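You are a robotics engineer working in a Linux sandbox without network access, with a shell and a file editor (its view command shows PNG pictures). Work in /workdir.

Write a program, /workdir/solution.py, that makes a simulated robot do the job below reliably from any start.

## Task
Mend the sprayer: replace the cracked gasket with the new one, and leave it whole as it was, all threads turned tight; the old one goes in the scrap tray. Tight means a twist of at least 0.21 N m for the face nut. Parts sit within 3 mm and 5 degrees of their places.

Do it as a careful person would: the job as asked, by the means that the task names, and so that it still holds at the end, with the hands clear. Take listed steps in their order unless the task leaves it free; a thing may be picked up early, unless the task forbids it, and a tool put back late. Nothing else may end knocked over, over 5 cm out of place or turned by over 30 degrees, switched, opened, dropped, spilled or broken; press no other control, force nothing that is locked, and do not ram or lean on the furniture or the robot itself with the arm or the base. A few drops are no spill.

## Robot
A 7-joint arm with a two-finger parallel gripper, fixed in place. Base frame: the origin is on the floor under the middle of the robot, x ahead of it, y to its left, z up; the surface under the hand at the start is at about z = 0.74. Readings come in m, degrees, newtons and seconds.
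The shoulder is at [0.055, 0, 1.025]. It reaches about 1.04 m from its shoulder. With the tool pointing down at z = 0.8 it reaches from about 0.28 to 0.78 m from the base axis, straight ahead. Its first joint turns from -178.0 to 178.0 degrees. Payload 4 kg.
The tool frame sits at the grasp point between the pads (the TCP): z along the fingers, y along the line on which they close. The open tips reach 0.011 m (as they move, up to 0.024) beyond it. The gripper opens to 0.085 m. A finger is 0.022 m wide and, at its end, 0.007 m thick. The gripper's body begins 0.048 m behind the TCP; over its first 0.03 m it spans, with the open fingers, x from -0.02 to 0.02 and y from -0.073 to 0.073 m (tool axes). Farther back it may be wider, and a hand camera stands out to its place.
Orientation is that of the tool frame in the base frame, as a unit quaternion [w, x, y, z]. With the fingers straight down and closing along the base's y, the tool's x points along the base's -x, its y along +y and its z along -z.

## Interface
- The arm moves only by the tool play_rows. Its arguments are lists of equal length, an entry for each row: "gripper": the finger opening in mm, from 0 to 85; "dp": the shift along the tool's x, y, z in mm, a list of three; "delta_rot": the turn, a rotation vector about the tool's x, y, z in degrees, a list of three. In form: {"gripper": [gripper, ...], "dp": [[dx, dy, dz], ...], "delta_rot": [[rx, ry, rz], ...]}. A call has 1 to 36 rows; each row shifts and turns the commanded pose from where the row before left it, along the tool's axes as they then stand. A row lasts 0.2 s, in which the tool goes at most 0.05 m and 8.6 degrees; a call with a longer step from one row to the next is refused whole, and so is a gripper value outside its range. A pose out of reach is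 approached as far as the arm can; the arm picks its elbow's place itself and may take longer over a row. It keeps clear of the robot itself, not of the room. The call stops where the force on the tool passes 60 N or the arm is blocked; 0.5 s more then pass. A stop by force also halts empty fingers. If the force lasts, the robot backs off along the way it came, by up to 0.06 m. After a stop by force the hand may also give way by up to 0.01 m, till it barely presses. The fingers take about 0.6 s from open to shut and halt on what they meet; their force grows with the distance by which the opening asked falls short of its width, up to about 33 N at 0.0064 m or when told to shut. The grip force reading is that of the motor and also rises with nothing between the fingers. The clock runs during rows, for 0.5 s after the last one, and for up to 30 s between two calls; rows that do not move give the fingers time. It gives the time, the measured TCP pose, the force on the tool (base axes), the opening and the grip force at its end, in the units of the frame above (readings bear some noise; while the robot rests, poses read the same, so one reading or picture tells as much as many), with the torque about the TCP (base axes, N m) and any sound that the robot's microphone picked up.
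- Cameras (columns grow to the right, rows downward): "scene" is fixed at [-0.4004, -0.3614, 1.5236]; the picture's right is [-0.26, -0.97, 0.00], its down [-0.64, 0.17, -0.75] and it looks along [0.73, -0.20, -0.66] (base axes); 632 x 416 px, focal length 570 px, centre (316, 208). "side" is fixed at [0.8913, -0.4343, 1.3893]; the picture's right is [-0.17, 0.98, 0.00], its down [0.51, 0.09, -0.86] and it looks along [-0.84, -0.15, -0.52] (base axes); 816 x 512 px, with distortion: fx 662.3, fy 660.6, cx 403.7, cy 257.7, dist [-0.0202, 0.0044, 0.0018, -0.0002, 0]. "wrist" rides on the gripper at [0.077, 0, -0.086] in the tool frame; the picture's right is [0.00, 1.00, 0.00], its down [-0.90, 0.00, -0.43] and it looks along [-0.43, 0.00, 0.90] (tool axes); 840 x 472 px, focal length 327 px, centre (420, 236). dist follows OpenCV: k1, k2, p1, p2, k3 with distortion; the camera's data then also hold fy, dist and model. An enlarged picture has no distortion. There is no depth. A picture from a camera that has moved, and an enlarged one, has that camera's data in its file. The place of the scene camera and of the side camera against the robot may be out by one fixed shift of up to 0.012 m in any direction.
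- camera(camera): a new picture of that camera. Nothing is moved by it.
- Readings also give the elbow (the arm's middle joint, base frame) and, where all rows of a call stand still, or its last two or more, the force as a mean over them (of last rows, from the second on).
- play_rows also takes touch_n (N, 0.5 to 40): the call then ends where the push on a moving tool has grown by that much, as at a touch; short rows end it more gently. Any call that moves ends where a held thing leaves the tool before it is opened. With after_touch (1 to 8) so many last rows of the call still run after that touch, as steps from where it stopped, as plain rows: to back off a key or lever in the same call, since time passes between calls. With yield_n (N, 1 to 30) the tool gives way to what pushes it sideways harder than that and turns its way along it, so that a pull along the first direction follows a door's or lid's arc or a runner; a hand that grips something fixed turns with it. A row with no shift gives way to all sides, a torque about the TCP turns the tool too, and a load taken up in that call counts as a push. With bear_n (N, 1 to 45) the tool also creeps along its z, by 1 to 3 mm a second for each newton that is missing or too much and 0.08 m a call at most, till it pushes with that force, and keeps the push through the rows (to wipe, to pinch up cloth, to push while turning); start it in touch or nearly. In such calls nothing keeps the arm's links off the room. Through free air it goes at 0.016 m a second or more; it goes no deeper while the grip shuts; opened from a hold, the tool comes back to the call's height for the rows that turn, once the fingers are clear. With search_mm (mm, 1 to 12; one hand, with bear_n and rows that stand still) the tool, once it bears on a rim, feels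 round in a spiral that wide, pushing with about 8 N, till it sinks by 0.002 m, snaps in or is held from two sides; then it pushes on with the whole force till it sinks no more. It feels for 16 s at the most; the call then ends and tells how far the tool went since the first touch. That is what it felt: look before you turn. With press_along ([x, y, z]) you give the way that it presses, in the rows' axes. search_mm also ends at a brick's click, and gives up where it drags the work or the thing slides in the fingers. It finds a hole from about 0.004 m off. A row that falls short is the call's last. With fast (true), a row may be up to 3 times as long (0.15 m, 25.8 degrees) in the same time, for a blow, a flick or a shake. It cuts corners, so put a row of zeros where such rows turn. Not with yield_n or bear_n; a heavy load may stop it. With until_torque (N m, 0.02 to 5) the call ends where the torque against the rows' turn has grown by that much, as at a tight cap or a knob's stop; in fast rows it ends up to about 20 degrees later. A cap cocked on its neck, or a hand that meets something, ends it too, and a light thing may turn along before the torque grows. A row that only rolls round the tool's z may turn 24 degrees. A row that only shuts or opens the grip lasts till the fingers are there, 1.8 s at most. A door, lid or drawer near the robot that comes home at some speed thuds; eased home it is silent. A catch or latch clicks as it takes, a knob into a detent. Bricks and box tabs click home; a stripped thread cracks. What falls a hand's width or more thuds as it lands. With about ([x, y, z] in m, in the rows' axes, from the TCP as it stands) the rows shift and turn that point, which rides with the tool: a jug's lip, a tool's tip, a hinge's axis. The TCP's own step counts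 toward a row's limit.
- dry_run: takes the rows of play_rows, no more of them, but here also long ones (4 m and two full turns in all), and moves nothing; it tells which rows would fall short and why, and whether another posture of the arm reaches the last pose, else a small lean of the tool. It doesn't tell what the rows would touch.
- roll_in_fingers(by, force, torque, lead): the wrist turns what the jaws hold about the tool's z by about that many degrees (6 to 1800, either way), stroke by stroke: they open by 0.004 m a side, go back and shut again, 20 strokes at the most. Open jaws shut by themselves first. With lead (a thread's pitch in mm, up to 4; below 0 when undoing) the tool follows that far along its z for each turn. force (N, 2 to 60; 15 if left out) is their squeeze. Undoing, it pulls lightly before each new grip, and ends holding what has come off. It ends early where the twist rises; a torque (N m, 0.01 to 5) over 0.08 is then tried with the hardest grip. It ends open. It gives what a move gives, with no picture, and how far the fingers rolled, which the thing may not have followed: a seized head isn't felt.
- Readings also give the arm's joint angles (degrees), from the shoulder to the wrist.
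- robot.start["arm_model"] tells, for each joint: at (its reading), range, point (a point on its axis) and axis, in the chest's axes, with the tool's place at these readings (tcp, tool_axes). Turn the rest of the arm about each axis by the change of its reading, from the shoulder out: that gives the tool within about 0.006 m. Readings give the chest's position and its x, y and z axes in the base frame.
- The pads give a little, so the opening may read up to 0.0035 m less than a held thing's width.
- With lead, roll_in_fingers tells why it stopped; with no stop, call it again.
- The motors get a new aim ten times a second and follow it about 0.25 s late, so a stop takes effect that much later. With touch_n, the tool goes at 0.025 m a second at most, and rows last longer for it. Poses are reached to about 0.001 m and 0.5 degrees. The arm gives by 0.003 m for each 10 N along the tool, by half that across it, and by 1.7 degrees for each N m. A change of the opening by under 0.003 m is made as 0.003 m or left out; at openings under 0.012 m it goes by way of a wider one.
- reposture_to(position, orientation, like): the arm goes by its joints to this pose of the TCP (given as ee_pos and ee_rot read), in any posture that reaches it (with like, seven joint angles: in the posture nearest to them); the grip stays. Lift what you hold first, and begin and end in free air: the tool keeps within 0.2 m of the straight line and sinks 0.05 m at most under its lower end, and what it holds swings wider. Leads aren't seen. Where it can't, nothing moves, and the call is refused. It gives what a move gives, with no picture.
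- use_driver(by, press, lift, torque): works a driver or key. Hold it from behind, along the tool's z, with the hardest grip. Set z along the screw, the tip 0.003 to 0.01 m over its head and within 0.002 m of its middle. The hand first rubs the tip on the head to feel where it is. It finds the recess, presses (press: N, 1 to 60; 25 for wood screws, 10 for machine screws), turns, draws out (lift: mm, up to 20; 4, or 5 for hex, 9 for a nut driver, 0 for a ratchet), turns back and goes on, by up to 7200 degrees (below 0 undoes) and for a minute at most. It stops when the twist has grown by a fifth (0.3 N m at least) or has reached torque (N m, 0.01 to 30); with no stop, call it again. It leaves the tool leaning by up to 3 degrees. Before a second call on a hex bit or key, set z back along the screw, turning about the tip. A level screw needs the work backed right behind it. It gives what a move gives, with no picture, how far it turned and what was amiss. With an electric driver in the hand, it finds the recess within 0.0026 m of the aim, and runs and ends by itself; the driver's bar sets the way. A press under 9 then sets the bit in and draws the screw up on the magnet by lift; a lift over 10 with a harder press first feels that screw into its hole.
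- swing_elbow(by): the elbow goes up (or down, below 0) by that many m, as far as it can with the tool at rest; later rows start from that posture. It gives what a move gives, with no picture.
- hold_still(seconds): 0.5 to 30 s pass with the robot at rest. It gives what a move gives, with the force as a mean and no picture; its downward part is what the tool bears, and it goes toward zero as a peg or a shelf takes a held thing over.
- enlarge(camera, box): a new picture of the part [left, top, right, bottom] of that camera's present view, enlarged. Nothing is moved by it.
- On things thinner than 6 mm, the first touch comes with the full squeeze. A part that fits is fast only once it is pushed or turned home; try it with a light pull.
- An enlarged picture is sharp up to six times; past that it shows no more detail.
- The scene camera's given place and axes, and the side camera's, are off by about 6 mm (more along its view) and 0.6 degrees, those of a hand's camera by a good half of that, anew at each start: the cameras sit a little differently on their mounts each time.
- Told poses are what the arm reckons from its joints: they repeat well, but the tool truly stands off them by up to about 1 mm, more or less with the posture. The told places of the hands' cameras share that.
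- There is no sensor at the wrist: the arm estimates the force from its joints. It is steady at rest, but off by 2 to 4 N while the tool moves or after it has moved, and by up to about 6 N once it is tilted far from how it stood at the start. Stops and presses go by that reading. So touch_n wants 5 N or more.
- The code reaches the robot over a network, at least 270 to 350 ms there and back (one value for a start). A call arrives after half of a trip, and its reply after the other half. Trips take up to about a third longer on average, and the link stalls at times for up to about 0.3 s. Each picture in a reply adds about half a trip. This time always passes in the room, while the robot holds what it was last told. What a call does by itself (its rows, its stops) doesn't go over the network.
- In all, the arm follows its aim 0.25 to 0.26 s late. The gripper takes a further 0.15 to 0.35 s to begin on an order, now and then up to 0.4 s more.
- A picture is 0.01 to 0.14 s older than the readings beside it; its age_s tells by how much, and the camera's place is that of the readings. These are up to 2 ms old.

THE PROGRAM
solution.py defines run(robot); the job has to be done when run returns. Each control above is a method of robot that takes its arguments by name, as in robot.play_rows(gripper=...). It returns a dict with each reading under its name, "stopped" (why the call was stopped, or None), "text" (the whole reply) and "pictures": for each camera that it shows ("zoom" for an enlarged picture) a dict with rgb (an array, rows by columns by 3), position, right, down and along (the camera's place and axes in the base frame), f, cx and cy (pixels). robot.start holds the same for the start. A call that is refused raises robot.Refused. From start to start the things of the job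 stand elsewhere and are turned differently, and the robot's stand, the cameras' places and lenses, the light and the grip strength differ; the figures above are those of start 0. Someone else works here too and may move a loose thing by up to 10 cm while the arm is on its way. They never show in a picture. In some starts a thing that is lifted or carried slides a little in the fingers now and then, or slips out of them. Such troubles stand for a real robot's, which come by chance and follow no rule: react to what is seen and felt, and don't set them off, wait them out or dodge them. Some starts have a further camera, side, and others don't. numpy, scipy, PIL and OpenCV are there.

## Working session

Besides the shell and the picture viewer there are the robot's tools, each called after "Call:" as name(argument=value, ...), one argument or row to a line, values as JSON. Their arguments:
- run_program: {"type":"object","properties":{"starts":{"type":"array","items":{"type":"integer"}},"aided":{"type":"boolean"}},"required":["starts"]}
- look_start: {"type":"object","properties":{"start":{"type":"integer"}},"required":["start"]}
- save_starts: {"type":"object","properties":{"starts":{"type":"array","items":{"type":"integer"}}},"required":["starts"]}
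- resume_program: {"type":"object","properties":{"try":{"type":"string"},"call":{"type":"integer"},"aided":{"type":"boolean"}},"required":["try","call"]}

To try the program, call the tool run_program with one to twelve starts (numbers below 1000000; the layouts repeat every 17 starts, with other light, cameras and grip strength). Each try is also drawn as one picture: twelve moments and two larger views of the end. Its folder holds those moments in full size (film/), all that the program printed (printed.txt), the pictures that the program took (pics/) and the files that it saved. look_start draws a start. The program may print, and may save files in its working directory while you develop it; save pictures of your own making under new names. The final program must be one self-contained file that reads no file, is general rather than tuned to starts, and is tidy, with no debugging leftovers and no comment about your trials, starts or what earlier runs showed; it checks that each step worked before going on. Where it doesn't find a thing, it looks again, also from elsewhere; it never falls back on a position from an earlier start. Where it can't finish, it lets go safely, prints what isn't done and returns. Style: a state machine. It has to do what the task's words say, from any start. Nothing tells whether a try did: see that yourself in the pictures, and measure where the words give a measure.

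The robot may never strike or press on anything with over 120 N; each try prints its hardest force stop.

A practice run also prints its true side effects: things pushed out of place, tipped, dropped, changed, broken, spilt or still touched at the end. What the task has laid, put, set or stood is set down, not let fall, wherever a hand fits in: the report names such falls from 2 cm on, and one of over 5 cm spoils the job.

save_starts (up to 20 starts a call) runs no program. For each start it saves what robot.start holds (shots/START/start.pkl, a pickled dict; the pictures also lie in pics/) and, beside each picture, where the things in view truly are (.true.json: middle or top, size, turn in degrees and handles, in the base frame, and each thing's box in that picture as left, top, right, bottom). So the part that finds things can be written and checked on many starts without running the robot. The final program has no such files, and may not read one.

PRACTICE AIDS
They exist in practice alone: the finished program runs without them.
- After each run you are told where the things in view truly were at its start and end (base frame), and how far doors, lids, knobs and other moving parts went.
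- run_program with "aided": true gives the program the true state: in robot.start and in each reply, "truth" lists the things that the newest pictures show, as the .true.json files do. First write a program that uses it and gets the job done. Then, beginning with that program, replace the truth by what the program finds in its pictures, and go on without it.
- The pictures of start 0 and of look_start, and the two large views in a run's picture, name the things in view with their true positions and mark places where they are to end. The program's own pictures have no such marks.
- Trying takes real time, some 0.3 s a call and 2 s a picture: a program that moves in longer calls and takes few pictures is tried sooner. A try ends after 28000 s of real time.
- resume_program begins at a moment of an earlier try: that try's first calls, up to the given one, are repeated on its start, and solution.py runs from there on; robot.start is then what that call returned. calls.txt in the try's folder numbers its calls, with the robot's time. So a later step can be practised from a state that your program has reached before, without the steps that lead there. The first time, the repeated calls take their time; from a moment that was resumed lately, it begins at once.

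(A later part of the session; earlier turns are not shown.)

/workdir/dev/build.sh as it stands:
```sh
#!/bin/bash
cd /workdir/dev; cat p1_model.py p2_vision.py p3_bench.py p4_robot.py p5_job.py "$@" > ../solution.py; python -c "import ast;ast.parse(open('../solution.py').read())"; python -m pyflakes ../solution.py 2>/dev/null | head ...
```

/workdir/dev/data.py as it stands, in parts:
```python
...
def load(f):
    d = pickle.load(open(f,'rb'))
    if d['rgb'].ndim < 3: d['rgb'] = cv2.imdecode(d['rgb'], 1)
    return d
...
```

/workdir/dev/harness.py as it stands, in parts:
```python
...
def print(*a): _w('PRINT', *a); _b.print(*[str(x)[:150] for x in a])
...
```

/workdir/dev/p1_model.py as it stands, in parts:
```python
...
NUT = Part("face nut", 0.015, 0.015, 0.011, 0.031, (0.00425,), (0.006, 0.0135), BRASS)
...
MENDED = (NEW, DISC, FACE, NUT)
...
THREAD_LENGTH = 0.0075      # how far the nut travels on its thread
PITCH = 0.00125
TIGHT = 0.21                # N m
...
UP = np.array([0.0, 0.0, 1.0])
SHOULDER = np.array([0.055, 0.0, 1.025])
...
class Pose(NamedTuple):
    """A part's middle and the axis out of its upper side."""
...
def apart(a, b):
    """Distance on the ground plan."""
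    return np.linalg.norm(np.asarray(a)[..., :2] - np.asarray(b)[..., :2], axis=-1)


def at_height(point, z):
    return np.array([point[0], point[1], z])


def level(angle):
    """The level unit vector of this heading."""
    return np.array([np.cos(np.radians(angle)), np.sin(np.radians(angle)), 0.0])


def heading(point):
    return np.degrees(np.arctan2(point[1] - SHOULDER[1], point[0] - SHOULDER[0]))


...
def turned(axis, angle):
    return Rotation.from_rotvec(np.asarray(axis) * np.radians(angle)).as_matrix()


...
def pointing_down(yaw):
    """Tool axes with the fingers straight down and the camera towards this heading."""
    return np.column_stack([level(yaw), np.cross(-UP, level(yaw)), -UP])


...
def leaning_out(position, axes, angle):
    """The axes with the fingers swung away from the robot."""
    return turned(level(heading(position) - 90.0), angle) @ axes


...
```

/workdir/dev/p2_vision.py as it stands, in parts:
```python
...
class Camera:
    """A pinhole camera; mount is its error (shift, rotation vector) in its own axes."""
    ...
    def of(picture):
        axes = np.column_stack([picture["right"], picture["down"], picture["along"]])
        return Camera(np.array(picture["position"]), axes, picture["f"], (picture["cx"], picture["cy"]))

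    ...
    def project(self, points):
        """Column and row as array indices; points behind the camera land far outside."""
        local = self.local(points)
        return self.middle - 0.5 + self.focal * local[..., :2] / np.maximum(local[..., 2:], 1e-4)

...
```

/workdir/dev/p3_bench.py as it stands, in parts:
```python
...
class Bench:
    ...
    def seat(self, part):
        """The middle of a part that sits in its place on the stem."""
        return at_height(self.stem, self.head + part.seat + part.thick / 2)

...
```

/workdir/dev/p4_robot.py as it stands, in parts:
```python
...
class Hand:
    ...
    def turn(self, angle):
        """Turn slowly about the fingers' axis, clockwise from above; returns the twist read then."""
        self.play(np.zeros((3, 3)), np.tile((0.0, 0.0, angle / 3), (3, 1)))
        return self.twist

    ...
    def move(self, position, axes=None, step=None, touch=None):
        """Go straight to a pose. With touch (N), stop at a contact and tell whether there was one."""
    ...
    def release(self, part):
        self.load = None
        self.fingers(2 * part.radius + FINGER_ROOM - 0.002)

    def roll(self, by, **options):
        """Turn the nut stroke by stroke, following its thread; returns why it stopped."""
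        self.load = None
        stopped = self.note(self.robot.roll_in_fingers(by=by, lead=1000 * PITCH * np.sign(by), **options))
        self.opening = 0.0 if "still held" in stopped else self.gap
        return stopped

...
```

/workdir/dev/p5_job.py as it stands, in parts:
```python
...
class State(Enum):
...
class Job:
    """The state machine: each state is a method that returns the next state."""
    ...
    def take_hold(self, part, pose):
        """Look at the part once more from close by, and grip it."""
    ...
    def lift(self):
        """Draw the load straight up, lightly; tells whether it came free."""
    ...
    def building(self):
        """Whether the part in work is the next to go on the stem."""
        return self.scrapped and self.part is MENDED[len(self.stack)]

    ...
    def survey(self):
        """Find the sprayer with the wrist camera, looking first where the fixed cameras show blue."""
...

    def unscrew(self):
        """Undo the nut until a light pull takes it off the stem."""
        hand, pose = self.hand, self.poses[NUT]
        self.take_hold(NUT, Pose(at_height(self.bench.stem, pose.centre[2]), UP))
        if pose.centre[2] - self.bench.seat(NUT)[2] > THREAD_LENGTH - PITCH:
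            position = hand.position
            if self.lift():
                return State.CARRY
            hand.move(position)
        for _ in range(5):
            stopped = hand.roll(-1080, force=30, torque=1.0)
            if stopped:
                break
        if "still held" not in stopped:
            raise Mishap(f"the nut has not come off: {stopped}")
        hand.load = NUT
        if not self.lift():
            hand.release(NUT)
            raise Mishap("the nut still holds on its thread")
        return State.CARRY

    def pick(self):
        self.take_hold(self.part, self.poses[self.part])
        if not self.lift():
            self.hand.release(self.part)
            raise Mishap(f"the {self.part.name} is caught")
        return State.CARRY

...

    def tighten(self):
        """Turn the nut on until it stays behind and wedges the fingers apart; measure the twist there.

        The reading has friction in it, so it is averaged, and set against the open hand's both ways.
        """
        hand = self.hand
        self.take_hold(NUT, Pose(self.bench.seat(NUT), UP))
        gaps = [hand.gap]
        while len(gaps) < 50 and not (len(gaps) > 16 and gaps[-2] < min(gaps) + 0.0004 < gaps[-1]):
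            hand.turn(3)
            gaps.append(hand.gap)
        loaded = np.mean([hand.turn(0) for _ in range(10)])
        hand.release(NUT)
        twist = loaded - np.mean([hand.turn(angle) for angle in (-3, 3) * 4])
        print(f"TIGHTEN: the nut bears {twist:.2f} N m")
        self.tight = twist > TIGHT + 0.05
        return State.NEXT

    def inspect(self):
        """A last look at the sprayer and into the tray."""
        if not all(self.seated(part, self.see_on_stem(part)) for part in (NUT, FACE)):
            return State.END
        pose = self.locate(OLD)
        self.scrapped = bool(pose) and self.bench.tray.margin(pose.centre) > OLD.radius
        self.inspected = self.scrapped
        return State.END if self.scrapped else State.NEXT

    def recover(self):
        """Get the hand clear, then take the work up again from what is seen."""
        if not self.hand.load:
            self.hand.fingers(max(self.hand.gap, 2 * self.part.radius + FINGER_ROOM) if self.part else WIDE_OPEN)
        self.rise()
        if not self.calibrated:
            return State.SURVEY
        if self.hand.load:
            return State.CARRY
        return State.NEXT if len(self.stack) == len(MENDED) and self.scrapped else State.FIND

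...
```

```bash
cd /workdir/runs; for s in 4 6 7; do awk '/STATE unscrew/{f=1} /STATE carry/{if(f)exit} f' 019_start$s/log.txt | sed "s/np.float64//; s/{'by.*}//" | cut -c1-200; echo; done
```

```text
   44.3 STATE unscrew face nut
   46.4    #26 play 1  [350.0, -615.0, 928.1] j7 2.3 F [-1.9, 0.3, -1.1] Mz -0.02 gap 46.4 0.0 
   48.8    #27 play 8 {'touch_n': 8} [349.6, -614.8, 897.4] j7 2.1 F [-0.5, -2.3, 0.6] Mz 0.08 gap 46.4 0.0 
   48.8    #28 enlarge [292, 202, 539, 450]
   51.2    #29 play 3  [349.7, -614.8, 897.5] j7 2.0 F [-0.1, -1.6, -0.2] Mz 0.03 gap 27.9 34.6 
  128.0    #30 roll 0  [350.0, -615.5, 900.8] j7 155.5 F [-0.3, 0.0, 0.2] Mz 0.07 gap 42.0 0.1 fingers rolled: -880.0 / strokes: 6
  198.6    #31 roll 0  [349.7, -615.4, 903.8] j7 155.6 F [-1.2, -0.9, -0.3] Mz -0.08 gap 42.0 0.0 fingers rolled: -720.0 / strokes: 5
  270.6    #32 roll 0  [349.7, -615.0, 905.9] j7 156.2 F [0.4, -1.2, 0.4] Mz 0.11 gap 42.0 0.1 fingers rolled: -720.0 / strokes: 5
  334.1    #33 roll 0  [350.1, -618.3, 907.4] j7 156.4 F [-0.4, -0.2, 0.4] Mz -0.12 gap 42.0 0.0 fingers rolled: -540.0 / strokes: 4
  397.3    #34 roll 0  [349.8, -616.1, 908.7] j7 155.8 F [-0.6, -0.2, -1.2] Mz 0.04 gap 42.0 0.0 fingers rolled: -540.0 / strokes: 4
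  397.3 PRINT UNSCREW: the nut has not come off: 
  397.3 STATE recover face nut
  399.1    #35 play 3  [349.8, -616.1, 908.8] j7 155.8 F [-0.6, -0.2, -1.1] Mz 0.04 gap 46.0 0.0 
  400.1    #36 play 1  [349.7, -616.4, 924.3] j7 156.2 F [-0.8, 1.5, -0.7] Mz 0.05 gap 46.0 0.1 
  400.1 STATE find face nut
  404.9    #37 play 20  [350.3, -614.3, 925.1] j7 2.8 F [0.5, 0.2, 0.1] Mz -0.03 gap 85.1 0.1 
  404.9    #38 enlarge [317, 162, 520, 365]
  404.9       reached [0.4, 0.8, -0.9] reading [0.2, -0.2, 1.5]
  404.9       fit face nut ok e0.97 c1.00 t0.2 [349.2, -614.9, 885.5] err [-0.8, 0.1, -0.5] tt 0  seat [0.2, 0.2, 7.4] 0.1s
  404.9 STATE unscrew face nut
  406.9    #39 play 1  [349.9, -614.7, 935.9] j7 2.6 F [-0.3, -0.3, -0.6] Mz 0.01 gap 46.0 0.0 
  409.3    #40 play 8 {'touch_n': 8} [349.3, -615.0, 904.8] j7 2.9 F [-0.1, -1.1, 1.2] Mz 0.16 gap 46.0 0.1 
  409.3    #41 enlarge [292, 202, 539, 450]
  410.8    #42 play 1  [349.8, -614.4, 905.5] j7 3.1 F [0.8, 0.5, 1.9] Mz 0.06 gap 46.0 0.2 
  412.6    #43 play 3  [349.7, -614.6, 905.6] j7 3.1 F [0.0, 3.4, 1.1] Mz 0.06 gap 29.9 34.3 
  414.0    #44 play 2 {'touch_n': 12} [350.1, -614.7, 912.8] j7 2.9 F [-0.9, -0.3, -1.8] Mz 0.14 gap 29.9 34.5 

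   46.0 STATE unscrew face nut
   48.3    #26 play 1  [300.2, -615.6, 927.8] j7 -1.2 F [0.1, -1.1, 0.2] Mz -0.3 gap 46.1 0.1 
   50.8    #27 play 8 {'touch_n': 8} [298.8, -614.9, 898.0] j7 -1.7 F [0.2, -0.8, -0.4] Mz 0.03 gap 46.1 0.0 
   50.8    #28 enlarge [304, 215, 542, 453]
   52.5    #29 play 1  [299.5, -615.4, 898.9] j7 -1.8 F [-0.1, -0.7, -0.2] Mz -0.04 gap 46.1 0.0 
   54.4    #30 play 3  [299.9, -615.1, 898.5] j7 -1.4 F [0.7, 0.3, -1.0] Mz -0.03 gap 27.5 39.8 
  132.0    #31 roll 0  [300.3, -615.6, 902.1] j7 161.5 F [-0.1, 0.1, 0.2] Mz 0.02 gap 41.9 0.2 fingers rolled: -890.0 / strokes: 6
  203.0    #32 roll 0  [299.6, -614.7, 904.1] j7 162.6 F [0.6, 0.3, -0.7] Mz -0.05 gap 41.9 0.1 fingers rolled: -720.0 / strokes: 5
  274.1    #33 roll 0  [300.0, -615.5, 906.1] j7 163.2 F [-0.9, -0.4, 0.1] Mz -0.12 gap 41.9 0.2 fingers rolled: -720.0 / strokes: 5
  337.6    #34 roll 0  [299.7, -614.8, 907.1] j7 163.2 F [-0.5, -0.6, 0.0] Mz -0.04 gap 41.9 0.1 fingers rolled: -540.0 / strokes: 4
  400.9    #35 roll 0  [300.1, -616.3, 908.7] j7 163.6 F [-1.6, 0.1, -0.3] Mz -0.1 gap 41.9 0.1 fingers rolled: -540.0 / strokes: 4
  400.9 PRINT UNSCREW: the nut has not come off: 
  400.9 STATE recover face nut
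  402.6    #36 play 3  [300.1, -616.3, 908.7] j7 163.6 F [-1.5, 0.1, -0.3] Mz -0.11 gap 46.1 0.0 
  403.7    #37 play 1  [300.5, -616.1, 924.0] j7 163.9 F [-0.7, 0.2, -0.7] Mz -0.05 gap 46.1 0.0 
  403.7 STATE find face nut
  408.9    #38 play 22  [299.4, -615.5, 924.5] j7 4.4 F [-1.2, 1.7, 0.4] Mz -0.13 gap 84.8 0.1 
  408.9    #39 enlarge [323, 175, 521, 373]
  408.9       reached [-0.3, -0.0, -0.2] reading [0.1, -0.2, -0.1]
  408.9       fit face nut ok e0.98 c1.00 t0.6 [299.3, -615.3, 885.8] err [-0.7, -0.3, -0.2] tt 0  seat [0.1, 0.1, 7.4] 0.1s
  408.9 STATE unscrew face nut
  411.2    #40 play 1  [299.2, -614.9, 935.3] j7 4.4 F [-0.7, -1.1, -0.4] Mz -0.05 gap 46.1 0.0 
  413.7    #41 play 8 {'touch_n': 8} [300.2, -616.0, 904.7] j7 4.5 F [-0.8, 1.2, 0.2] Mz 0.01 gap 46.1 0.0 
  413.7    #42 enlarge [304, 215, 542, 453]
  415.4    #43 play 1  [299.7, -615.5, 904.5] j7 4.7 F [-0.8, 1.3, 0.0] Mz -0.09 gap 46.1 0.0 
  417.3    #44 play 3  [300.0, -615.6, 904.5] j7 4.8 F [-0.8, 1.8, -0.2] Mz -0.08 gap 29.5 39.2 
  418.5    #45 play 2 {'touch_n': 12} [299.4, -614.7, 913.4] j7 4.7 F [-0.9, 0.6, -1.2] Mz 0.1 gap 29.5 40.2 

   45.4 STATE unscrew face nut
   47.7    #26 play 1  [198.6, -615.2, 928.6] j7 -7.0 F [1.2, -0.1, -0.2] Mz -0.06 gap 46.1 0.1 
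   50.1    #27 play 8 {'touch_n': 8} [198.9, -615.2, 898.4] j7 -7.6 F [-0.3, 1.7, 0.4] Mz 0.05 gap 46.1 0.1 
   50.1    #28 enlarge [290, 202, 550, 463]
   51.9    #29 play 1  [197.9, -614.9, 898.8] j7 -7.6 F [0.7, 1.1, 0.1] Mz 0.15 gap 46.1 0.2 
   54.0    #30 play 3  [199.0, -614.8, 899.1] j7 -7.5 F [1.7, 2.7, 0.6] Mz 0.26 gap 29.3 35.5 
  131.7    #31 roll 0  [199.2, -614.8, 901.8] j7 167.1 F [-0.1, 1.7, -0.2] Mz 0.07 gap 44.1 0.1 fingers rolled: -900.0 / strokes: 6
  204.2    #32 roll 0  [199.4, -615.1, 904.6] j7 160.6 F [1.0, 1.6, -0.6] Mz -0.03 gap 42.0 0.2 fingers rolled: -710.0 / strokes: 5
  275.3    #33 roll 0  [198.9, -615.1, 907.2] j7 161.8 F [1.1, 2.3, -0.6] Mz 0.08 gap 42.0 0.1 fingers rolled: -720.0 / strokes: 5
  338.9    #34 roll 0  [198.9, -614.6, 908.4] j7 162.2 F [-0.9, 1.9, 0.6] Mz -0.22 gap 42.0 0.1 fingers rolled: -540.0 / strokes: 4
  402.4    #35 roll 0  [199.0, -615.6, 909.2] j7 162.6 F [0.9, 2.5, -0.5] Mz -0.09 gap 42.0 0.0 fingers rolled: -540.0 / strokes: 4
  402.4 PRINT UNSCREW: the nut has not come off: 
  402.4 STATE recover face nut
  404.1    #36 play 3  [198.9, -615.6, 909.2] j7 162.6 F [0.9, 2.6, -0.5] Mz -0.1 gap 46.1 0.1 
  405.2    #37 play 1  [199.0, -615.4, 925.3] j7 162.9 F [0.2, 1.9, -1.6] Mz -0.01 gap 46.1 0.1 
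  405.2 STATE find face nut
  410.5    #38 play 22  [199.0, -615.0, 925.1] j7 7.0 F [-1.7, 1.5, 0.6] Mz 0.08 gap 85.3 0.2 
  410.5    #39 enlarge [314, 162, 526, 374]
  410.5       reached [0.1, -0.0, -0.2] reading [0.1, 0.1, -0.2]
  410.5       fit face nut ok e0.98 c1.00 t0.3 [198.6, -615.4, 887.1] err [-1.4, -0.4, 1.1] tt 0  seat [0.3, -0.1, 8.0] 0.1s
  410.5 STATE unscrew face nut
  412.7    #40 play 1  [198.5, -615.8, 936.8] j7 6.6 F [0.1, 3.3, -1.2] Mz 0.17 gap 46.1 0.1 
  415.2    #41 play 8 {'touch_n': 8} [199.2, -614.2, 906.3] j7 6.9 F [-0.3, 1.4, 0.1] Mz 0.07 gap 46.1 0.2 
  415.2    #42 enlarge [290, 202, 550, 463]
  416.9    #43 play 1  [198.7, -615.3, 906.5] j7 7.4 F [-2.2, 2.6, 1.6] Mz 0.06 gap 46.1 0.0 
  418.8    #44 play 3  [199.2, -615.1, 906.5] j7 7.4 F [-1.1, 2.3, 2.2] Mz 0.06 gap 29.3 35.7 
  420.1    #45 play 2 {'touch_n': 12} [198.5, -615.3, 914.5] j7 7.3 F [1.1, 1.9, -1.4] Mz -0.15 gap 29.3 35.4 
```

```bash
cd /workdir/runs; cat > /workdir/dev/sm.py <<'E'
import re,sys,glob
ab={'face nut':'N','spray face':'F','flow disc':'D','cracked gasket':'O','new gasket':'G','':''}
for d in sorted(glob.glob('/workdir/runs/%s_start*'%sys.argv[1]),key=lambda s:int(s.split('start')[1])):
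    try: T=open(d+'/log.txt').read()
    except: continue
    out=[];last=None
    for l in T.split('\n'):
        m=re.match(r'\s*(\S+) STATE (\w+) ?(.*)',l)
        if m:
            if m[2]=='next': continue
            p=ab[m[3].strip()]
            if p!=last: out.append('|'+p+':'); last=p
            out.append(m[2][:4])
        elif 'PRINT' in l: out.append('<'+l.split('PRINT ')[1][:70]+'>')
        elif 'search_mm' in l: out.append('(srch)')
        elif 'NONE' in l: out.append('~')
        elif 'Traceback' in l: out.append('TRACEBACK')
    print(d.split('/')[-1],' '.join(out))
E
python /workdir/dev/sm.py 019; ls 019_start1 | head -20
```

```text
019_start1 |: surv cali |N: find unsc carr park |F: find pick carr park park |D: find pick carr park park park |O: find pick carr scra |G: find pick carr fit find |D: find pick ~ <PICK: the flow disc is no longer there> reco find ~ pick carr fit find |F: find pick carr fit find |N: find pick carr fit scre find tigh <TIGHTEN: the nut bears 0.39 N m> insp <Done: the sprayer is mended.>
019_start2 |: surv cali |N: find unsc carr park |F: find pick carr park park |D: find pick carr park park |O: find pick carr scra |G: find pick carr fit (srch) find |D: find pick carr fit find |F: find pick carr fit find |N: find pick carr fit scre find tigh <TIGHTEN: the nut bears 0.64 N m> insp <Done: the sprayer is mended.>
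019_start3 |: surv cali |N: find unsc carr park |F: find pick carr park park |D: find pick carr park park |O: find pick carr scra |G: find pick carr fit find |D: find pick carr fit find |F: find pick carr fit find |N: find pick carr fit park find pick carr fit scre find tigh <TIGHTEN: the nut bears 0.21 N m> tigh <TIGHTEN: the nut bears -0.12 N m> tigh <TIGHTEN: the nut bears -0.30 N m> tigh <TIGHTEN: the nut bears -0.31 N m> tigh <TIGHTEN: the nut bears -0.22 N m> tigh <TIGHTEN: the nut bears 0.27 N m> insp <Done: the sprayer is mended.>
019_start4 |: surv cali |N: find unsc <UNSCREW: the nut has not come off: > reco find unsc carr park |F: find pick carr park park |D: find pick carr park park |O: find pick carr scra |G: find pick carr fit find |D: find pick carr fit find |F: find pick carr fit find |N: find pick carr fit scre find tigh <TIGHTEN: the nut bears -0.14 N m> tigh <TIGHTEN: the nut bears -0.18 N m> tigh <TIGHTEN: the nut bears -0.20 N m> tigh <TIGHTEN: the nut bears -0.37 N m> tigh <TIGHTEN: the nut bears -0.23 N m> tigh <TIGHTEN: the nut bears 0.32 N m> insp <Done: the sprayer is mended.>
019_start5 |: surv cali |N: find unsc carr park |F: find pick carr park park |D: find pick carr park park |O: find pick carr scra |G: find pick carr fit find |D: find pick carr fit find |F: find pick carr fit (srch) find |N: find pick carr fit scre find tigh <TIGHTEN: the nut bears 0.39 N m> insp <Done: the sprayer is mended.>
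019_start6 |: surv cali |N: find unsc <UNSCREW: the nut has not come off: > reco find unsc carr park |F: find pick carr park park |D: find pick carr park park |O: find pick carr scra |G: find pick carr fit find |D: find pick carr fit find |F: find pick carr fit find |N: find pick carr fit <FIT: the face nut slipped out of the fingers> reco find pick carr fit scre find tigh <TIGHTEN: the nut bears 0.40 N m> insp <Done: the sprayer is mended.>
019_start7 |: surv cali |N: find unsc <UNSCREW: the nut has not come off: > reco find unsc carr park |F: find pick carr park park |D: find pick carr park park |O: find pick carr scra |G: find pick carr fit find |D: find pick carr fit (srch) find |F: find pick carr fit find |N: find pick carr fit scre find tigh <TIGHTEN: the nut bears 0.45 N m> insp <Done: the sprayer is mended.>
019_start8 |: surv cali |N: find unsc carr park |F: find pick carr park park |D: find pick carr park park |O: find pick carr scra |G: find pick carr fit find |D: find pick carr fit find |F: find pick carr fit find |N: find pick carr fit scre find tigh <TIGHTEN: the nut bears 0.28 N m> insp <Done: the sprayer is mended.>
calls.txt
film
film.png
log.txt
pics
printed.txt
solution.py
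v002.pkl
v003.pkl
v005.pkl
v007.pkl
v009.pkl
v011.pkl
v013.pkl
v015.pkl
v019.pkl
v023.pkl
v025.pkl
v028.pkl
v034.pkl
```

```bash
cd /workdir/runs; f() { sed "s/np.float64//; s/ F \[[^]]*\]//" | cut -c1-190; }; awk '/STATE find spray/{n++} n>=3' 019_start3/log.txt | awk '/STATE find face/{f=1} /STATE screw/{exit} f' | grep -v reached | f | head -42; echo; awk '/STATE find spray/{n++} n>=3' 019_start6/log.txt | awk '/STATE find face/{f=1} /STATE screw/{exit} f' | grep -v reached | f | head -50
```

```text
  498.5 STATE find face nut
  500.7    #184 play 4  [408.4, -487.3, 925.8] j7 4.8 Mz 0.05 gap 85.0 0.1 
  500.7    #185 camera 
  500.7    #186 enlarge [367, 129, 469, 230]
  500.7       fit face nut ok e0.98 c0.50 t0.3 [408.5, -488.4, 747.8] err [-1.5, 0.6, 0.8] tt 0   0.2s
  500.7 STATE pick face nut
  503.9    #187 play 3  [409.6, -487.8, 816.9] j7 5.8 Mz -0.02 gap 46.4 0.0 
  503.9    #188 enlarge [342, 158, 500, 316]
  503.9       fit face nut ok e0.98 c1.00 t0.1 [408.8, -488.8, 747.9] err [-1.2, 0.2, 0.9] tt 0   0.1s
  505.5    #189 play 1  [409.8, -489.6, 797.3] j7 6.0 Mz -0.04 gap 46.4 0.0 
  507.9    #190 play 8 {'touch_n': 8} [408.7, -488.9, 767.3] j7 6.7 Mz 0.08 gap 46.4 0.0 
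  507.9    #191 enlarge [297, 203, 544, 450]
  509.4    #192 play 1  [410.0, -488.5, 767.8] j7 6.3 Mz -0.02 gap 46.4 0.0 
  511.3    #193 play 3  [409.1, -488.3, 767.5] j7 6.1 Mz 0.03 gap 29.6 35.8 
  513.3    #194 play 6 {'touch_n': 12} [409.4, -488.8, 792.9] j7 5.9 Mz -0.07 gap 29.6 35.8 
  513.3 STATE carry face nut
  513.3    #195 enlarge [314, 186, 527, 400]
  513.3       fit face nut ok e1.00 c0.98 t0.2 [409.5, -489.2, 772.5] err [-1.5, -0.2, -0.5] tt 0 tool [0.7, 0.1, 19.9]  0.1s
  513.3 STATE fit face nut
  515.9    #196 play 6  [409.7, -487.8, 926.1] j7 4.7 Mz 0.0 gap 29.6 35.8 
  518.1    #197 play 6  [349.5, -616.0, 928.9] j7 3.9 Mz -0.02 gap 29.6 35.8 
  518.1    #198 enlarge [314, 184, 527, 397]
  518.1       fit face nut ok e0.97 c0.99 t0.3 [349.3, -616.8, 909.0] err [-1.7, 0.2, -0.0] tt 0 tool [0.8, 0.0, 19.8] seat [0.6, -1.4, 30.1] 0.1s
  519.9    #199 play 1  [349.0, -614.1, 917.0] j7 3.7 Mz -0.03 gap 29.6 35.7 
  519.9    #200 enlarge [314, 184, 527, 397]
  519.9       fit face nut ok e0.95 c0.99 t0.3 [348.4, -615.3, 897.3] err [-1.6, -0.3, 0.3] tt 0 tool [0.9, 0.0, 19.6] seat [-0.3, 0.0, 18.5] 0.1s
  519.9 STATE park face nut
  521.7    #201 play 1  [348.4, -614.2, 925.3] j7 3.5 Mz -0.04 gap 29.6 35.5 
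  524.1    #202 play 8  [502.6, -516.2, 924.7] j7 3.1 Mz 0.01 gap 29.6 35.3 
  524.1    #203 camera 
  527.0    #204 play 5  [501.1, -514.9, 801.9] j7 4.0 Mz -0.06 gap 29.6 35.3 
  527.0    #205 enlarge [314, 184, 527, 398]
  527.0       fit face nut ok e0.97 c0.96 t0.3 [501.0, -515.6, 782.6] err [-1.0, -0.6, -0.4] tt 0 tool [0.7, 0.1, 19.9]  0.1s
  532.4    #206 play 20 {'touch_n': 6} [501.2, -515.3, 767.6] j7 4.1 Mz 0.16 gap 29.6 35.6 
  534.3    #207 play 3  [501.1, -515.3, 764.4] j7 4.1 Mz -0.06 gap 43.7 0.1 
  535.6    #208 play 2  [501.1, -515.2, 815.2] j7 3.7 Mz 0.04 gap 43.7 0.0 
  535.6    #209 enlarge [338, 157, 498, 318]
  535.6       fit face nut ok e0.99 c1.00 t0.1 [501.0, -516.1, 747.8] err [-1.0, -0.1, 0.8] tt 0   0.1s
  535.6 STATE next face nut
  535.6 STATE find face nut
  538.2    #210 play 3  [500.7, -516.2, 925.0] j7 3.3 Mz 0.06 gap 85.0 0.1 
  538.2    #211 camera 

  658.3 STATE find face nut
  661.5    #202 play 4  [278.1, -478.1, 924.3] j7 6.8 Mz -0.05 gap 85.1 0.2 
  661.5    #203 camera 
  661.5    #204 enlarge [371, 136, 471, 236]
  661.5       fit face nut ok e0.97 c0.50 t0.3 [277.4, -477.8, 747.8] err [-0.6, -0.8, 0.8] tt 0   0.1s
  661.5 STATE pick face nut
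  665.5    #205 play 3  [277.8, -477.3, 818.5] j7 9.6 Mz -0.09 gap 46.4 0.1 
  665.5    #206 enlarge [345, 167, 499, 320]
  665.5       fit face nut ok e0.98 c1.00 t0.2 [277.2, -477.7, 747.3] err [-0.8, -0.7, 0.3] tt 0   0.1s
  667.3    #207 play 1  [277.7, -477.5, 797.1] j7 9.7 Mz -0.03 gap 46.4 0.1 
  669.8    #208 play 8 {'touch_n': 8} [277.5, -477.6, 766.8] j7 9.8 Mz 0.1 gap 46.4 0.1 
  669.8    #209 enlarge [304, 215, 542, 453]
  672.2    #210 play 3  [277.6, -477.7, 767.2] j7 9.8 Mz 0.11 gap 29.2 39.7 
  674.2    #211 play 6 {'touch_n': 12} [277.8, -477.5, 791.4] j7 9.4 Mz -0.15 gap 29.2 39.4 
  674.2 STATE carry face nut
  674.2    #212 enlarge [319, 197, 526, 404]
  674.2       fit face nut ok e1.00 c1.00 t0.1 [276.8, -477.5, 772.1] err [-1.2, -0.5, -0.9] tt 0 tool [-0.5, 0.1, 19.8]  0.1s
  674.2 STATE fit face nut
  677.1    #213 play 6  [278.0, -477.4, 925.1] j7 7.2 Mz -0.06 gap 0.0 32.3 heard: thud / stopped in row 6: the held thing left the tool; the commanded pose is now the measured one
  677.1 PRINT FIT: the face nut slipped out of the fingers
  677.1 STATE recover face nut
  679.1    #214 play 3  [278.2, -477.7, 925.4] j7 7.2 Mz -0.02 gap 46.4 0.0 
  680.2    #215 play 1  [278.2, -477.7, 925.4] j7 7.2 Mz -0.03 gap 46.4 0.0 
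  680.2 STATE find face nut
  681.8    #216 play 1  [277.8, -477.3, 924.6] j7 7.4 Mz -0.11 gap 85.1 0.1 
  681.8    #217 camera 
  681.8    #218 enlarge [371, 136, 471, 236]
  681.8       fit face nut ok e0.97 c0.50 t0.2 [277.4, -478.2, 747.7] err [-0.6, -0.2, 0.7] tt 0   0.1s
  681.8 STATE pick face nut
  685.2    #219 play 3  [277.3, -478.8, 817.0] j7 9.4 Mz 0.01 gap 46.4 0.1 
  685.2    #220 enlarge [343, 168, 497, 322]
  685.2       fit face nut ok e0.99 c1.00 t0.2 [277.2, -478.0, 747.5] err [-0.8, -0.0, 0.5] tt 0   0.1s
  686.9    #221 play 1  [278.0, -478.4, 796.5] j7 10.0 Mz -0.08 gap 46.4 0.0 
  689.4    #222 play 8 {'touch_n': 8} [277.9, -477.4, 767.6] j7 10.1 Mz -0.01 gap 46.4 0.0 
  689.4    #223 enlarge [304, 215, 542, 453]
  691.0    #224 play 1  [277.4, -477.7, 766.6] j7 10.3 Mz 0.03 gap 46.4 0.2 
  692.9    #225 play 3  [277.6, -477.8, 767.0] j7 10.3 Mz -0.01 gap 29.2 39.6 
  695.8    #226 play 6 {'touch_n': 12} [277.5, -478.3, 792.0] j7 9.9 Mz -0.11 gap 29.2 39.9 
  695.8 STATE carry face nut
  695.8    #227 enlarge [319, 197, 526, 404]
  695.8       fit face nut ok e1.00 c1.00 t0.1 [276.9, -478.3, 771.8] err [-1.1, -0.3, -0.2] tt 0 tool [-0.2, 0.1, 19.9]  0.1s
  695.8 STATE fit face nut
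  698.5    #228 play 6  [276.9, -477.7, 924.9] j7 7.7 Mz -0.1 gap 27.5 35.4 
  701.4    #229 play 6  [300.1, -615.4, 929.1] j7 5.1 Mz -0.06 gap 27.5 34.6 
  701.4    #230 enlarge [320, 198, 526, 403]
  701.4       fit face nut ok e0.98 c0.99 t0.8 [299.5, -615.9, 908.5] err [-0.5, 0.1, -0.5] tt 1 tool [0.1, 0.1, 20.1] seat [0.3, -0.5, 30.1] 0.1s
  703.3    #231 play 1  [299.5, -615.4, 916.6] j7 5.3 Mz -0.03 gap 27.5 35.7 
  703.3    #232 enlarge [320, 197, 526, 402]
  703.3       fit face nut ok e1.00 c0.99 t0.1 [299.0, -615.7, 896.7] err [-1.0, 0.3, -0.3] tt 0 tool [0.2, 0.1, 20.0] seat [-0.3, -0.3, 18.3] 0.1s
  705.1    #233 play 1 {'touch_n': 6} [300.3, -614.8, 914.9] j7 5.2 Mz -0.02 gap 27.5 34.8 
```

View /workdir/runs/019_start6/film.png

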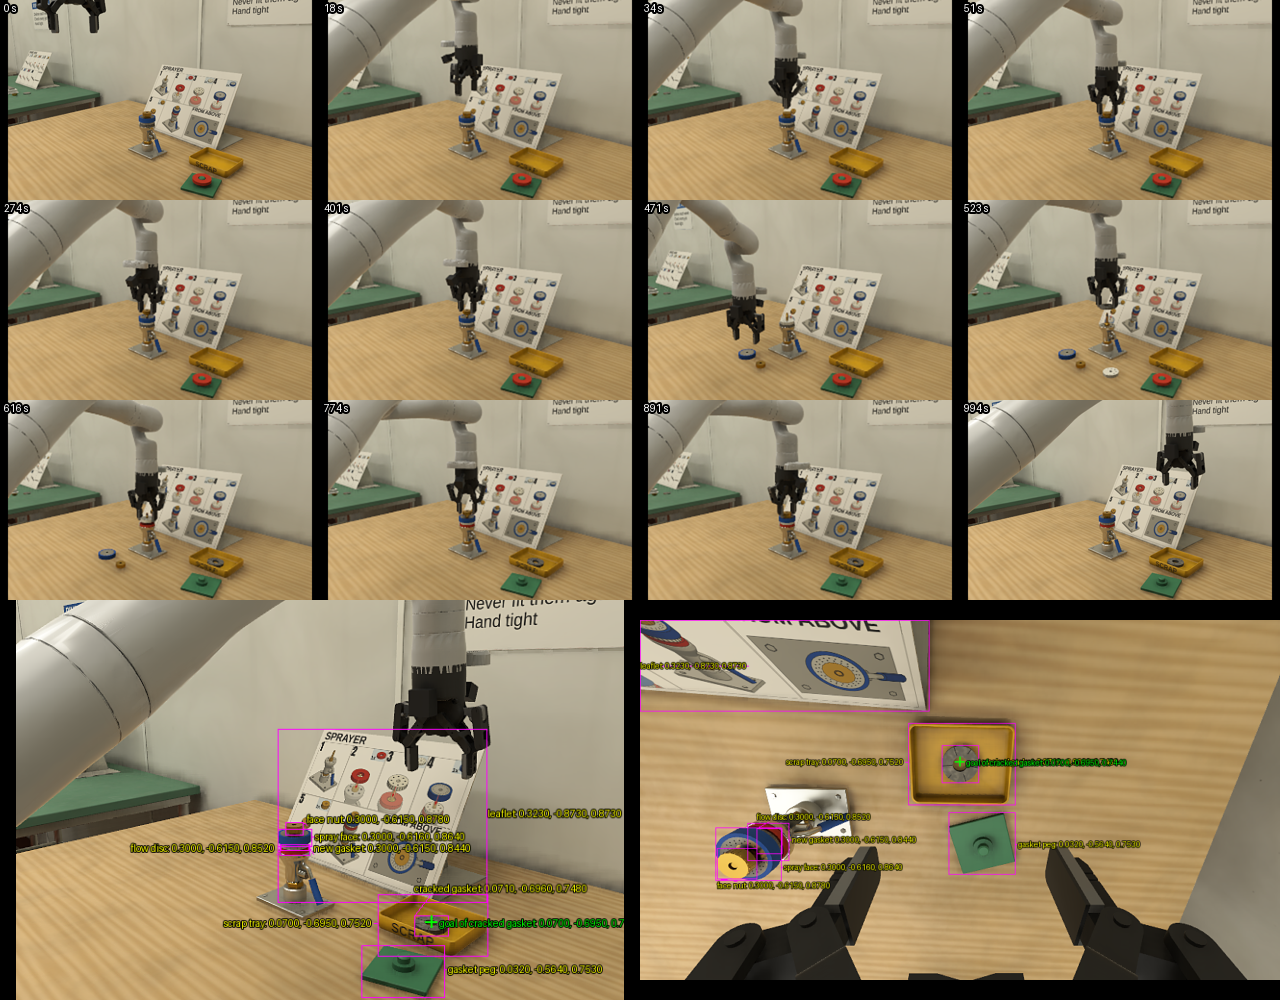

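```bash
cd /workdir; ls shots | head -20; ls shots/0 shots/0/pics 2>/dev/null; python - <<'E'
import json,glob
f=sorted(glob.glob('/workdir/shots/0/**/*scene*.true.json',recursive=True))
d=json.load(open(f[0]))
for t in (d if isinstance(d,list) else d.get('things',d)): print(t)
E
ls runs/019_start6/pics | head -5; ls runs/019_start6/film; cat dev/data.py
```

```text
0
1
10
11
12
13
14
15
16
2
3
4
5
6
7
8
9
shots/0:
pics
start.pkl

shots/0/pics:
000_scene.json
000_scene.png
000_scene.true.json
000_side.json
000_side.png
000_side.true.json
000_wrist.json
000_wrist.png
000_wrist.true.json
{'name': 'new gasket', 'centre': [0.174, -0.493, 0.76], 'size': [0.052, 0.052, 0.008], 'yaw': -171.0, 'tilt': 0, 'foot_top_z': [0.756, 0.764], 'box': [292, 314, 323, 342]}
{'name': 'flow disc', 'centre': [0.3, -0.615, 0.852], 'size': [0.047, 0.047, 0.009], 'yaw': -180.0, 'tilt': 0, 'foot_top_z': [0.848, 0.857], 'box': [346, 231, 367, 235]}
{'name': 'spray face', 'centre': [0.3, -0.615, 0.864], 'size': [0.058, 0.058, 0.014], 'yaw': -180.0, 'tilt': 0, 'foot_top_z': [0.857, 0.871], 'box': [339, 206, 373, 233]}
{'name': 'face nut', 'centre': [0.3, -0.615, 0.878], 'size': [0.03, 0.03, 0.015], 'yaw': -180.0, 'tilt': 0, 'foot_top_z': [0.871, 0.886], 'box': [348, 204, 365, 220]}
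{'name': 'cracked gasket', 'centre': [0.3, -0.615, 0.844], 'size': [0.052, 0.052, 0.008], 'yaw': -180.0, 'tilt': 0, 'foot_top_z': [0.84, 0.848], 'box': [341, 227, 371, 239]}
{'name': 'scrap', 'top': [0.08, -0.679, 0.744], 'size': [0.134, 0.104], 'yaw': 171.0}
000_scene.json
000_scene.png
000_side.json
000_side.png
000_wrist.json
00_0s.png
01_18s.png
02_34s.png
03_51s.png
04_274s.png
05_401s.png
06_471s.png
07_523s.png
08_616s.png
09_774s.png
10_891s.png
11_994s.png
import pickle, cv2, glob, numpy as np
def load(f):
    d = pickle.load(open(f,'rb'))
    if d['rgb'].ndim < 3: d['rgb'] = cv2.imdecode(d['rgb'], 1)
    return d
def tr(d, name):
    for t in d.get('truth') or []:
        if t['name']==name: return t
def montage(ims, cols, w, h=None, labels=None, out='/tmp/a.png'):
    h = h or int(w*0.5625); cs=[]
    for i,im in enumerate(ims):
        if im.dtype!=np.uint8: im=np.clip(im,0,255).astype(np.uint8)
        if im.ndim==2: im=np.dstack([im]*3)
        s=min(w/im.shape[1],h/im.shape[0]); r=cv2.resize(im,None,fx=s,fy=s,interpolation=cv2.INTER_AREA if s<1 else cv2.INTER_LINEAR)
        c=np.zeros((h,w,3),np.uint8); c[:min(h,r.shape[0]),:min(w,r.shape[1])]=r[:h,:w]
        if labels: cv2.putText(c,labels[i],(4,14),0,0.45,(0,0,0),3); cv2.putText(c,labels[i],(4,14),0,0.45,(255,255,255),1)
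        cs.append(c)
    while len(cs)%cols: cs.append(np.zeros_like(cs[0]))
    cv2.imwrite(out,np.vstack([np.hstack(cs[i:i+cols]) for i in range(0,len(cs),cols)])[...,::-1])
```

```bash
cd /workdir; cat > dev/e9.py <<'E'
def run(robot):
    j = Job(robot)
    j.survey()
    h = j.hand
    d = heading(j.bench.stem)
    position = at_height(SHOULDER + 0.55 * level(d), 1.03)
    h.move(position, leaning_out(position, pointing_down(d), 45))
    robot.camera(camera="wrist")
    p = robot.enlarge(camera="wrist", box=[200, 60, 640, 400])
    cv2.imwrite("leaf.png", p["pictures"]["zoom"]["rgb"][..., ::-1])
E
dev/build.sh e9.py
```

```text
1233 ../solution.py
```

Call:
run_program(
  starts=[0],
  aided=true,
)

```text
start 0: the program ran to its end; ended at 9 s after 6 calls; force stops 0; side effects: none; picture: runs/020_start0/film.png
truly, at the start (base frame, m): new gasket middle [0.174, -0.493, 0.76], turned -171.0 degrees; flow disc middle [0.3, -0.615, 0.852], turned -180.0 degrees; spray face middle [0.3, -0.615, 0.864], turned -180.0 degrees; face nut middle [0.3, -0.615, 0.878], turned -180.0 degrees; cracked gasket middle [0.3, -0.615, 0.844], turned -180.0 degrees; scrap top [0.08, -0.679, 0.744], turned 171.0 degrees
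truly, at the end (base frame, m): new gasket middle [0.174, -0.493, 0.76], turned -171.0 degrees; flow disc middle [0.3, -0.615, 0.852], turned -180.0 degrees; spray face middle [0.3, -0.615, 0.864], turned -180.0 degrees; face nut middle [0.3, -0.615, 0.878], turned -180.0 degrees; cracked gasket middle [0.3, -0.615, 0.844], turned -180.0 degrees; scrap top [0.08, -0.679, 0.744], turned 171.0 degrees; gasket peg middle [0.174, -0.493, 0.753], turned -171.0 degrees; scrap tray middle [0.08, -0.679, 0.752], turned 171.0 degrees; leaflet middle [0.249, -0.9, 0.873], turned 179.0 degrees
```

View /workdir/runs/020_start0/leaf.png

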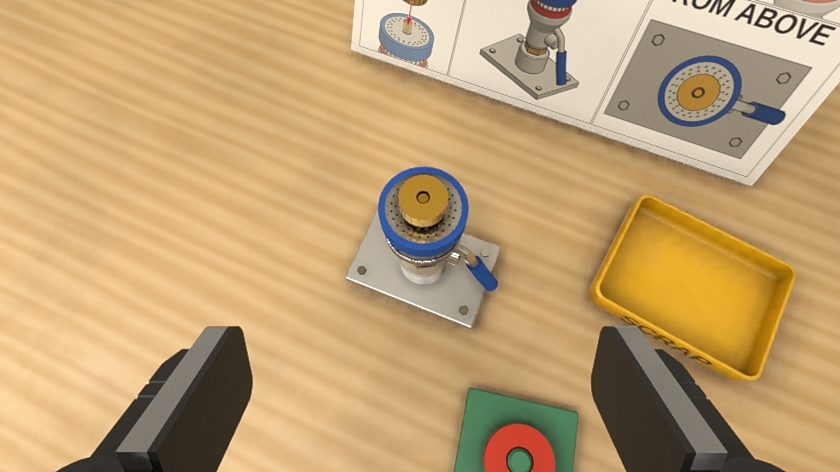

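```bash
cd /workdir; cat > dev/e9.py <<'E'
def run(robot):
    j = Job(robot)
    j.survey()
    h = j.hand
    position = np.array([0.27, -0.58, 1.0])
    h.move(position, turned((-1, 0, 0), 62) @ pointing_down(-92))
    p = robot.camera(camera="wrist")
    cv2.imwrite("leaf0.png", p["pictures"]["wrist"]["rgb"][..., ::-1])
    c = Camera.of(p["pictures"]["wrist"]).project(np.array([0.249, -0.9, 0.873]))
    p = robot.enlarge(camera="wrist", box=np.clip(np.r_[c - [190, 125], c + [190, 135]], 0, [840, 472, 840, 472]).astype(int).tolist())
    cv2.imwrite("leaf.png", p["pictures"]["zoom"]["rgb"][..., ::-1])
E
dev/build.sh e9.py
```

```text
1234 ../solution.py
```

Call:
run_program(
  starts=[0],
  aided=true,
)

```text
start 0: the program ran to its end; ended at 11 s after 6 calls; force stops 0; side effects: none; picture: runs/021_start0/film.png
truly, at the start (base frame, m): new gasket middle [0.174, -0.493, 0.76], turned -171.0 degrees; flow disc middle [0.3, -0.615, 0.852], turned -180.0 degrees; spray face middle [0.3, -0.615, 0.864], turned -180.0 degrees; face nut middle [0.3, -0.615, 0.878], turned -180.0 degrees; cracked gasket middle [0.3, -0.615, 0.844], turned -180.0 degrees; scrap top [0.08, -0.679, 0.744], turned 171.0 degrees
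truly, at the end (base frame, m): new gasket middle [0.174, -0.493, 0.76], turned -171.0 degrees; flow disc middle [0.3, -0.615, 0.852], turned -180.0 degrees; spray face middle [0.3, -0.615, 0.864], turned -180.0 degrees; face nut middle [0.3, -0.615, 0.878], turned -180.0 degrees; cracked gasket middle [0.3, -0.615, 0.844], turned -180.0 degrees; scrap top [0.08, -0.679, 0.744], turned 171.0 degrees; gasket peg middle [0.174, -0.493, 0.753], turned -171.0 degrees; scrap tray middle [0.08, -0.679, 0.752], turned 171.0 degrees; leaflet middle [0.249, -0.9, 0.873], turned 179.0 degrees
```

View /workdir/runs/021_start0/leaf.png

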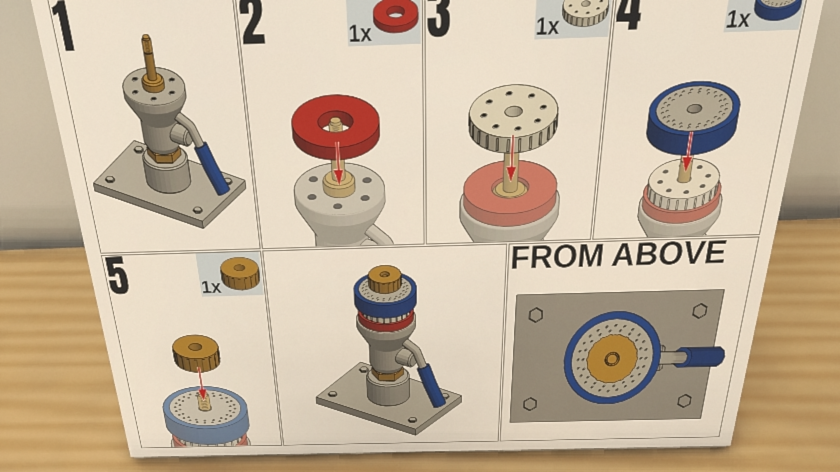

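```bash
cd /workdir/dev; python - <<'E'
import glob,pickle
for s in range(1,9):
    T={}
    for f in sorted(glob.glob('../runs/019_start%d/v*.pkl'%s)):
        for t in pickle.load(open(f,'rb')).get('truth') or []: T[t['name']]=t
    print(s,[(n[:6],T[n]['centre'],T[n]['yaw'],T[n]['tilt']) for n in ('new gasket','flow disc','spray face','face nut')])
E
head -c 1500 ../runs/019_start1/calls.txt; cat ../runs/019_start1/printed.txt
```

```text
1 [('new ga', [0.3, -0.615, 0.844], 173.0, 0), ('flow d', [0.3, -0.615, 0.852], 170.0, 0), ('spray ', [0.3, -0.614, 0.864], 179.0, 0), ('face n', [0.3, -0.615, 0.878], -174.0, 0)]
2 [('new ga', [0.25, -0.616, 0.844], -175.0, 0), ('flow d', [0.25, -0.616, 0.852], 178.0, 0), ('spray ', [0.25, -0.616, 0.864], 178.0, 0), ('face n', [0.25, -0.615, 0.878], -178.0, 0)]
3 [('new ga', [0.351, -0.615, 0.844], -176.0, 0), ('flow d', [0.35, -0.615, 0.852], 175.0, 0), ('spray ', [0.35, -0.616, 0.864], 174.0, 0), ('face n', [0.35, -0.615, 0.878], 166.0, 0)]
4 [('new ga', [0.35, -0.616, 0.844], 169.0, 0), ('flow d', [0.35, -0.615, 0.852], 175.0, 0), ('spray ', [0.35, -0.616, 0.864], 173.0, 0), ('face n', [0.35, -0.615, 0.878], 163.0, 0)]
5 [('new ga', [0.506, -0.506, 0.844], -103.0, 0), ('flow d', [0.506, -0.506, 0.852], -137.0, 0), ('spray ', [0.506, -0.505, 0.864], -136.0, 0), ('face n', [0.505, -0.506, 0.878], -124.0, 0)]
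6 [('new ga', [0.3, -0.615, 0.844], -140.0, 0), ('flow d', [0.3, -0.615, 0.852], 179.0, 0), ('spray ', [0.3, -0.616, 0.864], 163.0, 0), ('face n', [0.3, -0.615, 0.878], 8.0, 0)]
7 [('new ga', [0.2, -0.615, 0.844], 180.0, 0), ('flow d', [0.2, -0.614, 0.852], 179.0, 0), ('spray ', [0.199, -0.615, 0.864], 179.0, 0), ('face n', [0.2, -0.615, 0.878], -8.0, 0)]
8 [('new ga', [0.301, -0.615, 0.844], -151.0, 0), ('flow d', [0.3, -0.615, 0.852], 178.0, 0), ('spray ', [0.301, -0.615, 0.864], 178.0, 0), ('face n', [0.3, -0.615, 0.878], 14.0, 0)]
1 4.5 s play_rows
2 4.8 s camera
3 5.9 s enlarge
4 10.4 s play_rows
5 10.8 s enlarge
6 14.0 s play_rows
7 14.3 s enlarge
8 17.8 s play_rows
9 18.1 s enlarge
10 19.8 s play_rows
11 20.1 s enlarge
12 25.5 s play_rows
13 25.8 s enlarge
14 29.3 s play_rows
15 29.6 s enlarge
16 32.3 s play_rows
17 33.3 s play_rows
18 36.0 s play_rows
19 36.3 s enlarge
20 37.5 s play_rows
21 39.8 s play_rows
22 41.4 s play_rows
23 41.7 s camera
24 44.0 s play_rows
25 44.3 s enlarge
26 46.1 s play_rows
27 48.5 s play_rows
28 48.8 s enlarge
29 51.0 s play_rows
30 128.6 s roll_in_fingers
31 201.2 s roll_in_fingers
32 269.8 s roll_in_fingers
33 271.1 s play_rows
34 271.4 s enlarge
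35 272.8 s play_rows
36 277.4 s play_rows
37 277.8 s camera
38 280.4 s play_rows
39 280.7 s enlarge
40 286.1 s play_rows
41 287.9 s play_rows
42 289.1 s play_rows
43 289.4 s enlarge
44 291.6 s play_rows
45 294.0 s play_rows
46 294.3 s enlarge
47 296.9 s play_rows
48 299.3 s play_rows
49 299.6 s enlarge
50 301.0 s play_rows
51 302.8 s play_rows
52 304.8 s play_rows
53 305.1 s enlarge
54 306.6 s play_rows
55 308.6 s play_rows
56 308.9 s camera
57 311.7 s play_rows
58 312.0 s camera
59 314.9 s play_rows
60 315.2 s enlarge
61 320.8 s play_rows
62 322.6 s play_rows
63 323.8 s play_rows
64 324.1 s enlarge
65 326.0 s play_rows
66 327.8 s play_rows
67 328.1 s enlarge
68 329.9 s play_rows
69 332.3 s play_rows
70 332.6 s enlarge
71 333.8 s play_rows
72 335.6 s play_rows
73 338.0 s play_rows
74 338.3 s enlarge
75 339.8 s play_rows
76 34PICK: the flow disc is no longer there
TIGHTEN: the nut bears 0.39 N m
Done: the sprayer is mended.
```

```bash
cd /workdir/dev; python - <<'E'
s=open('p5_job.py').read()
a=s.index('    def unscrew(self):'); b=s.index('    def pick(self):')
s=s[:a]+'''    def unscrew(self):
        """Undo the nut by the length of its thread, until a light pull takes it off the stem."""
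        hand, pose = self.hand, self.poses[NUT]
        self.take_hold(NUT, Pose(at_height(self.bench.stem, pose.centre[2]), UP))
        start, thread = hand.position, self.bench.seat(NUT)[2] + THREAD_LENGTH - pose.centre[2]
        if thread < PITCH:
            if self.lift():
                return State.CARRY
            hand.move(start)
        stopped = ""
        while not stopped and hand.position[2] - start[2] < max(thread, PITCH):
            stopped = hand.roll(-1080, force=30, torque=1.0)
        if "still held" in stopped:
            hand.load = NUT
            if self.lift():
                return State.CARRY
        hand.release(NUT)
        return State.FIND

'''+s[b:]
a=s.index('    def tighten(self):'); b=s.index('    def inspect(self):')
s=s[:a]+'''    def tighten(self):
        """Turn the nut on until it stays behind and its corners wedge the fingers apart.

        The highest twist that it bears meanwhile is set against the reading of the open hand.
        """
        hand = self.hand
        self.take_hold(NUT, Pose(self.bench.seat(NUT), UP))
        twists, gaps = np.array([(hand.turn(3), hand.gap) for _ in range(30)]).T
        hand.release(NUT)
        idle = np.mean([hand.turn(3) for _ in range(6)])
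        twist = np.convolve(twists, np.ones(4) / 4, "valid").max() - idle
        wedged = (gaps - np.minimum.accumulate(gaps)).max() > 0.001
        print(f"TIGHTEN: the nut bears {twist:.2f} N m")
        self.tight = wedged and twist > TIGHT + 0.12
        return State.NEXT

'''+s[b:]
s=s.replace('''        return self.scrapped and self.part is MENDED[len(self.stack)]''','''        return self.scrapped and self.part in MENDED[len(self.stack):][:1]''')
s=s.replace('''        """Get the hand clear, then take the work up again from what is seen."""
        if not self.hand.load:
''','''        """Get the hand clear, then take the work up again from what is seen."""
        if self.hand.load and not self.lift():
            self.hand.release(self.hand.load)
        if not self.hand.load:
''')
open('p5_job.py','w').write(s)
E
./build.sh harness.py
```

```text
1281 ../solution.py
```

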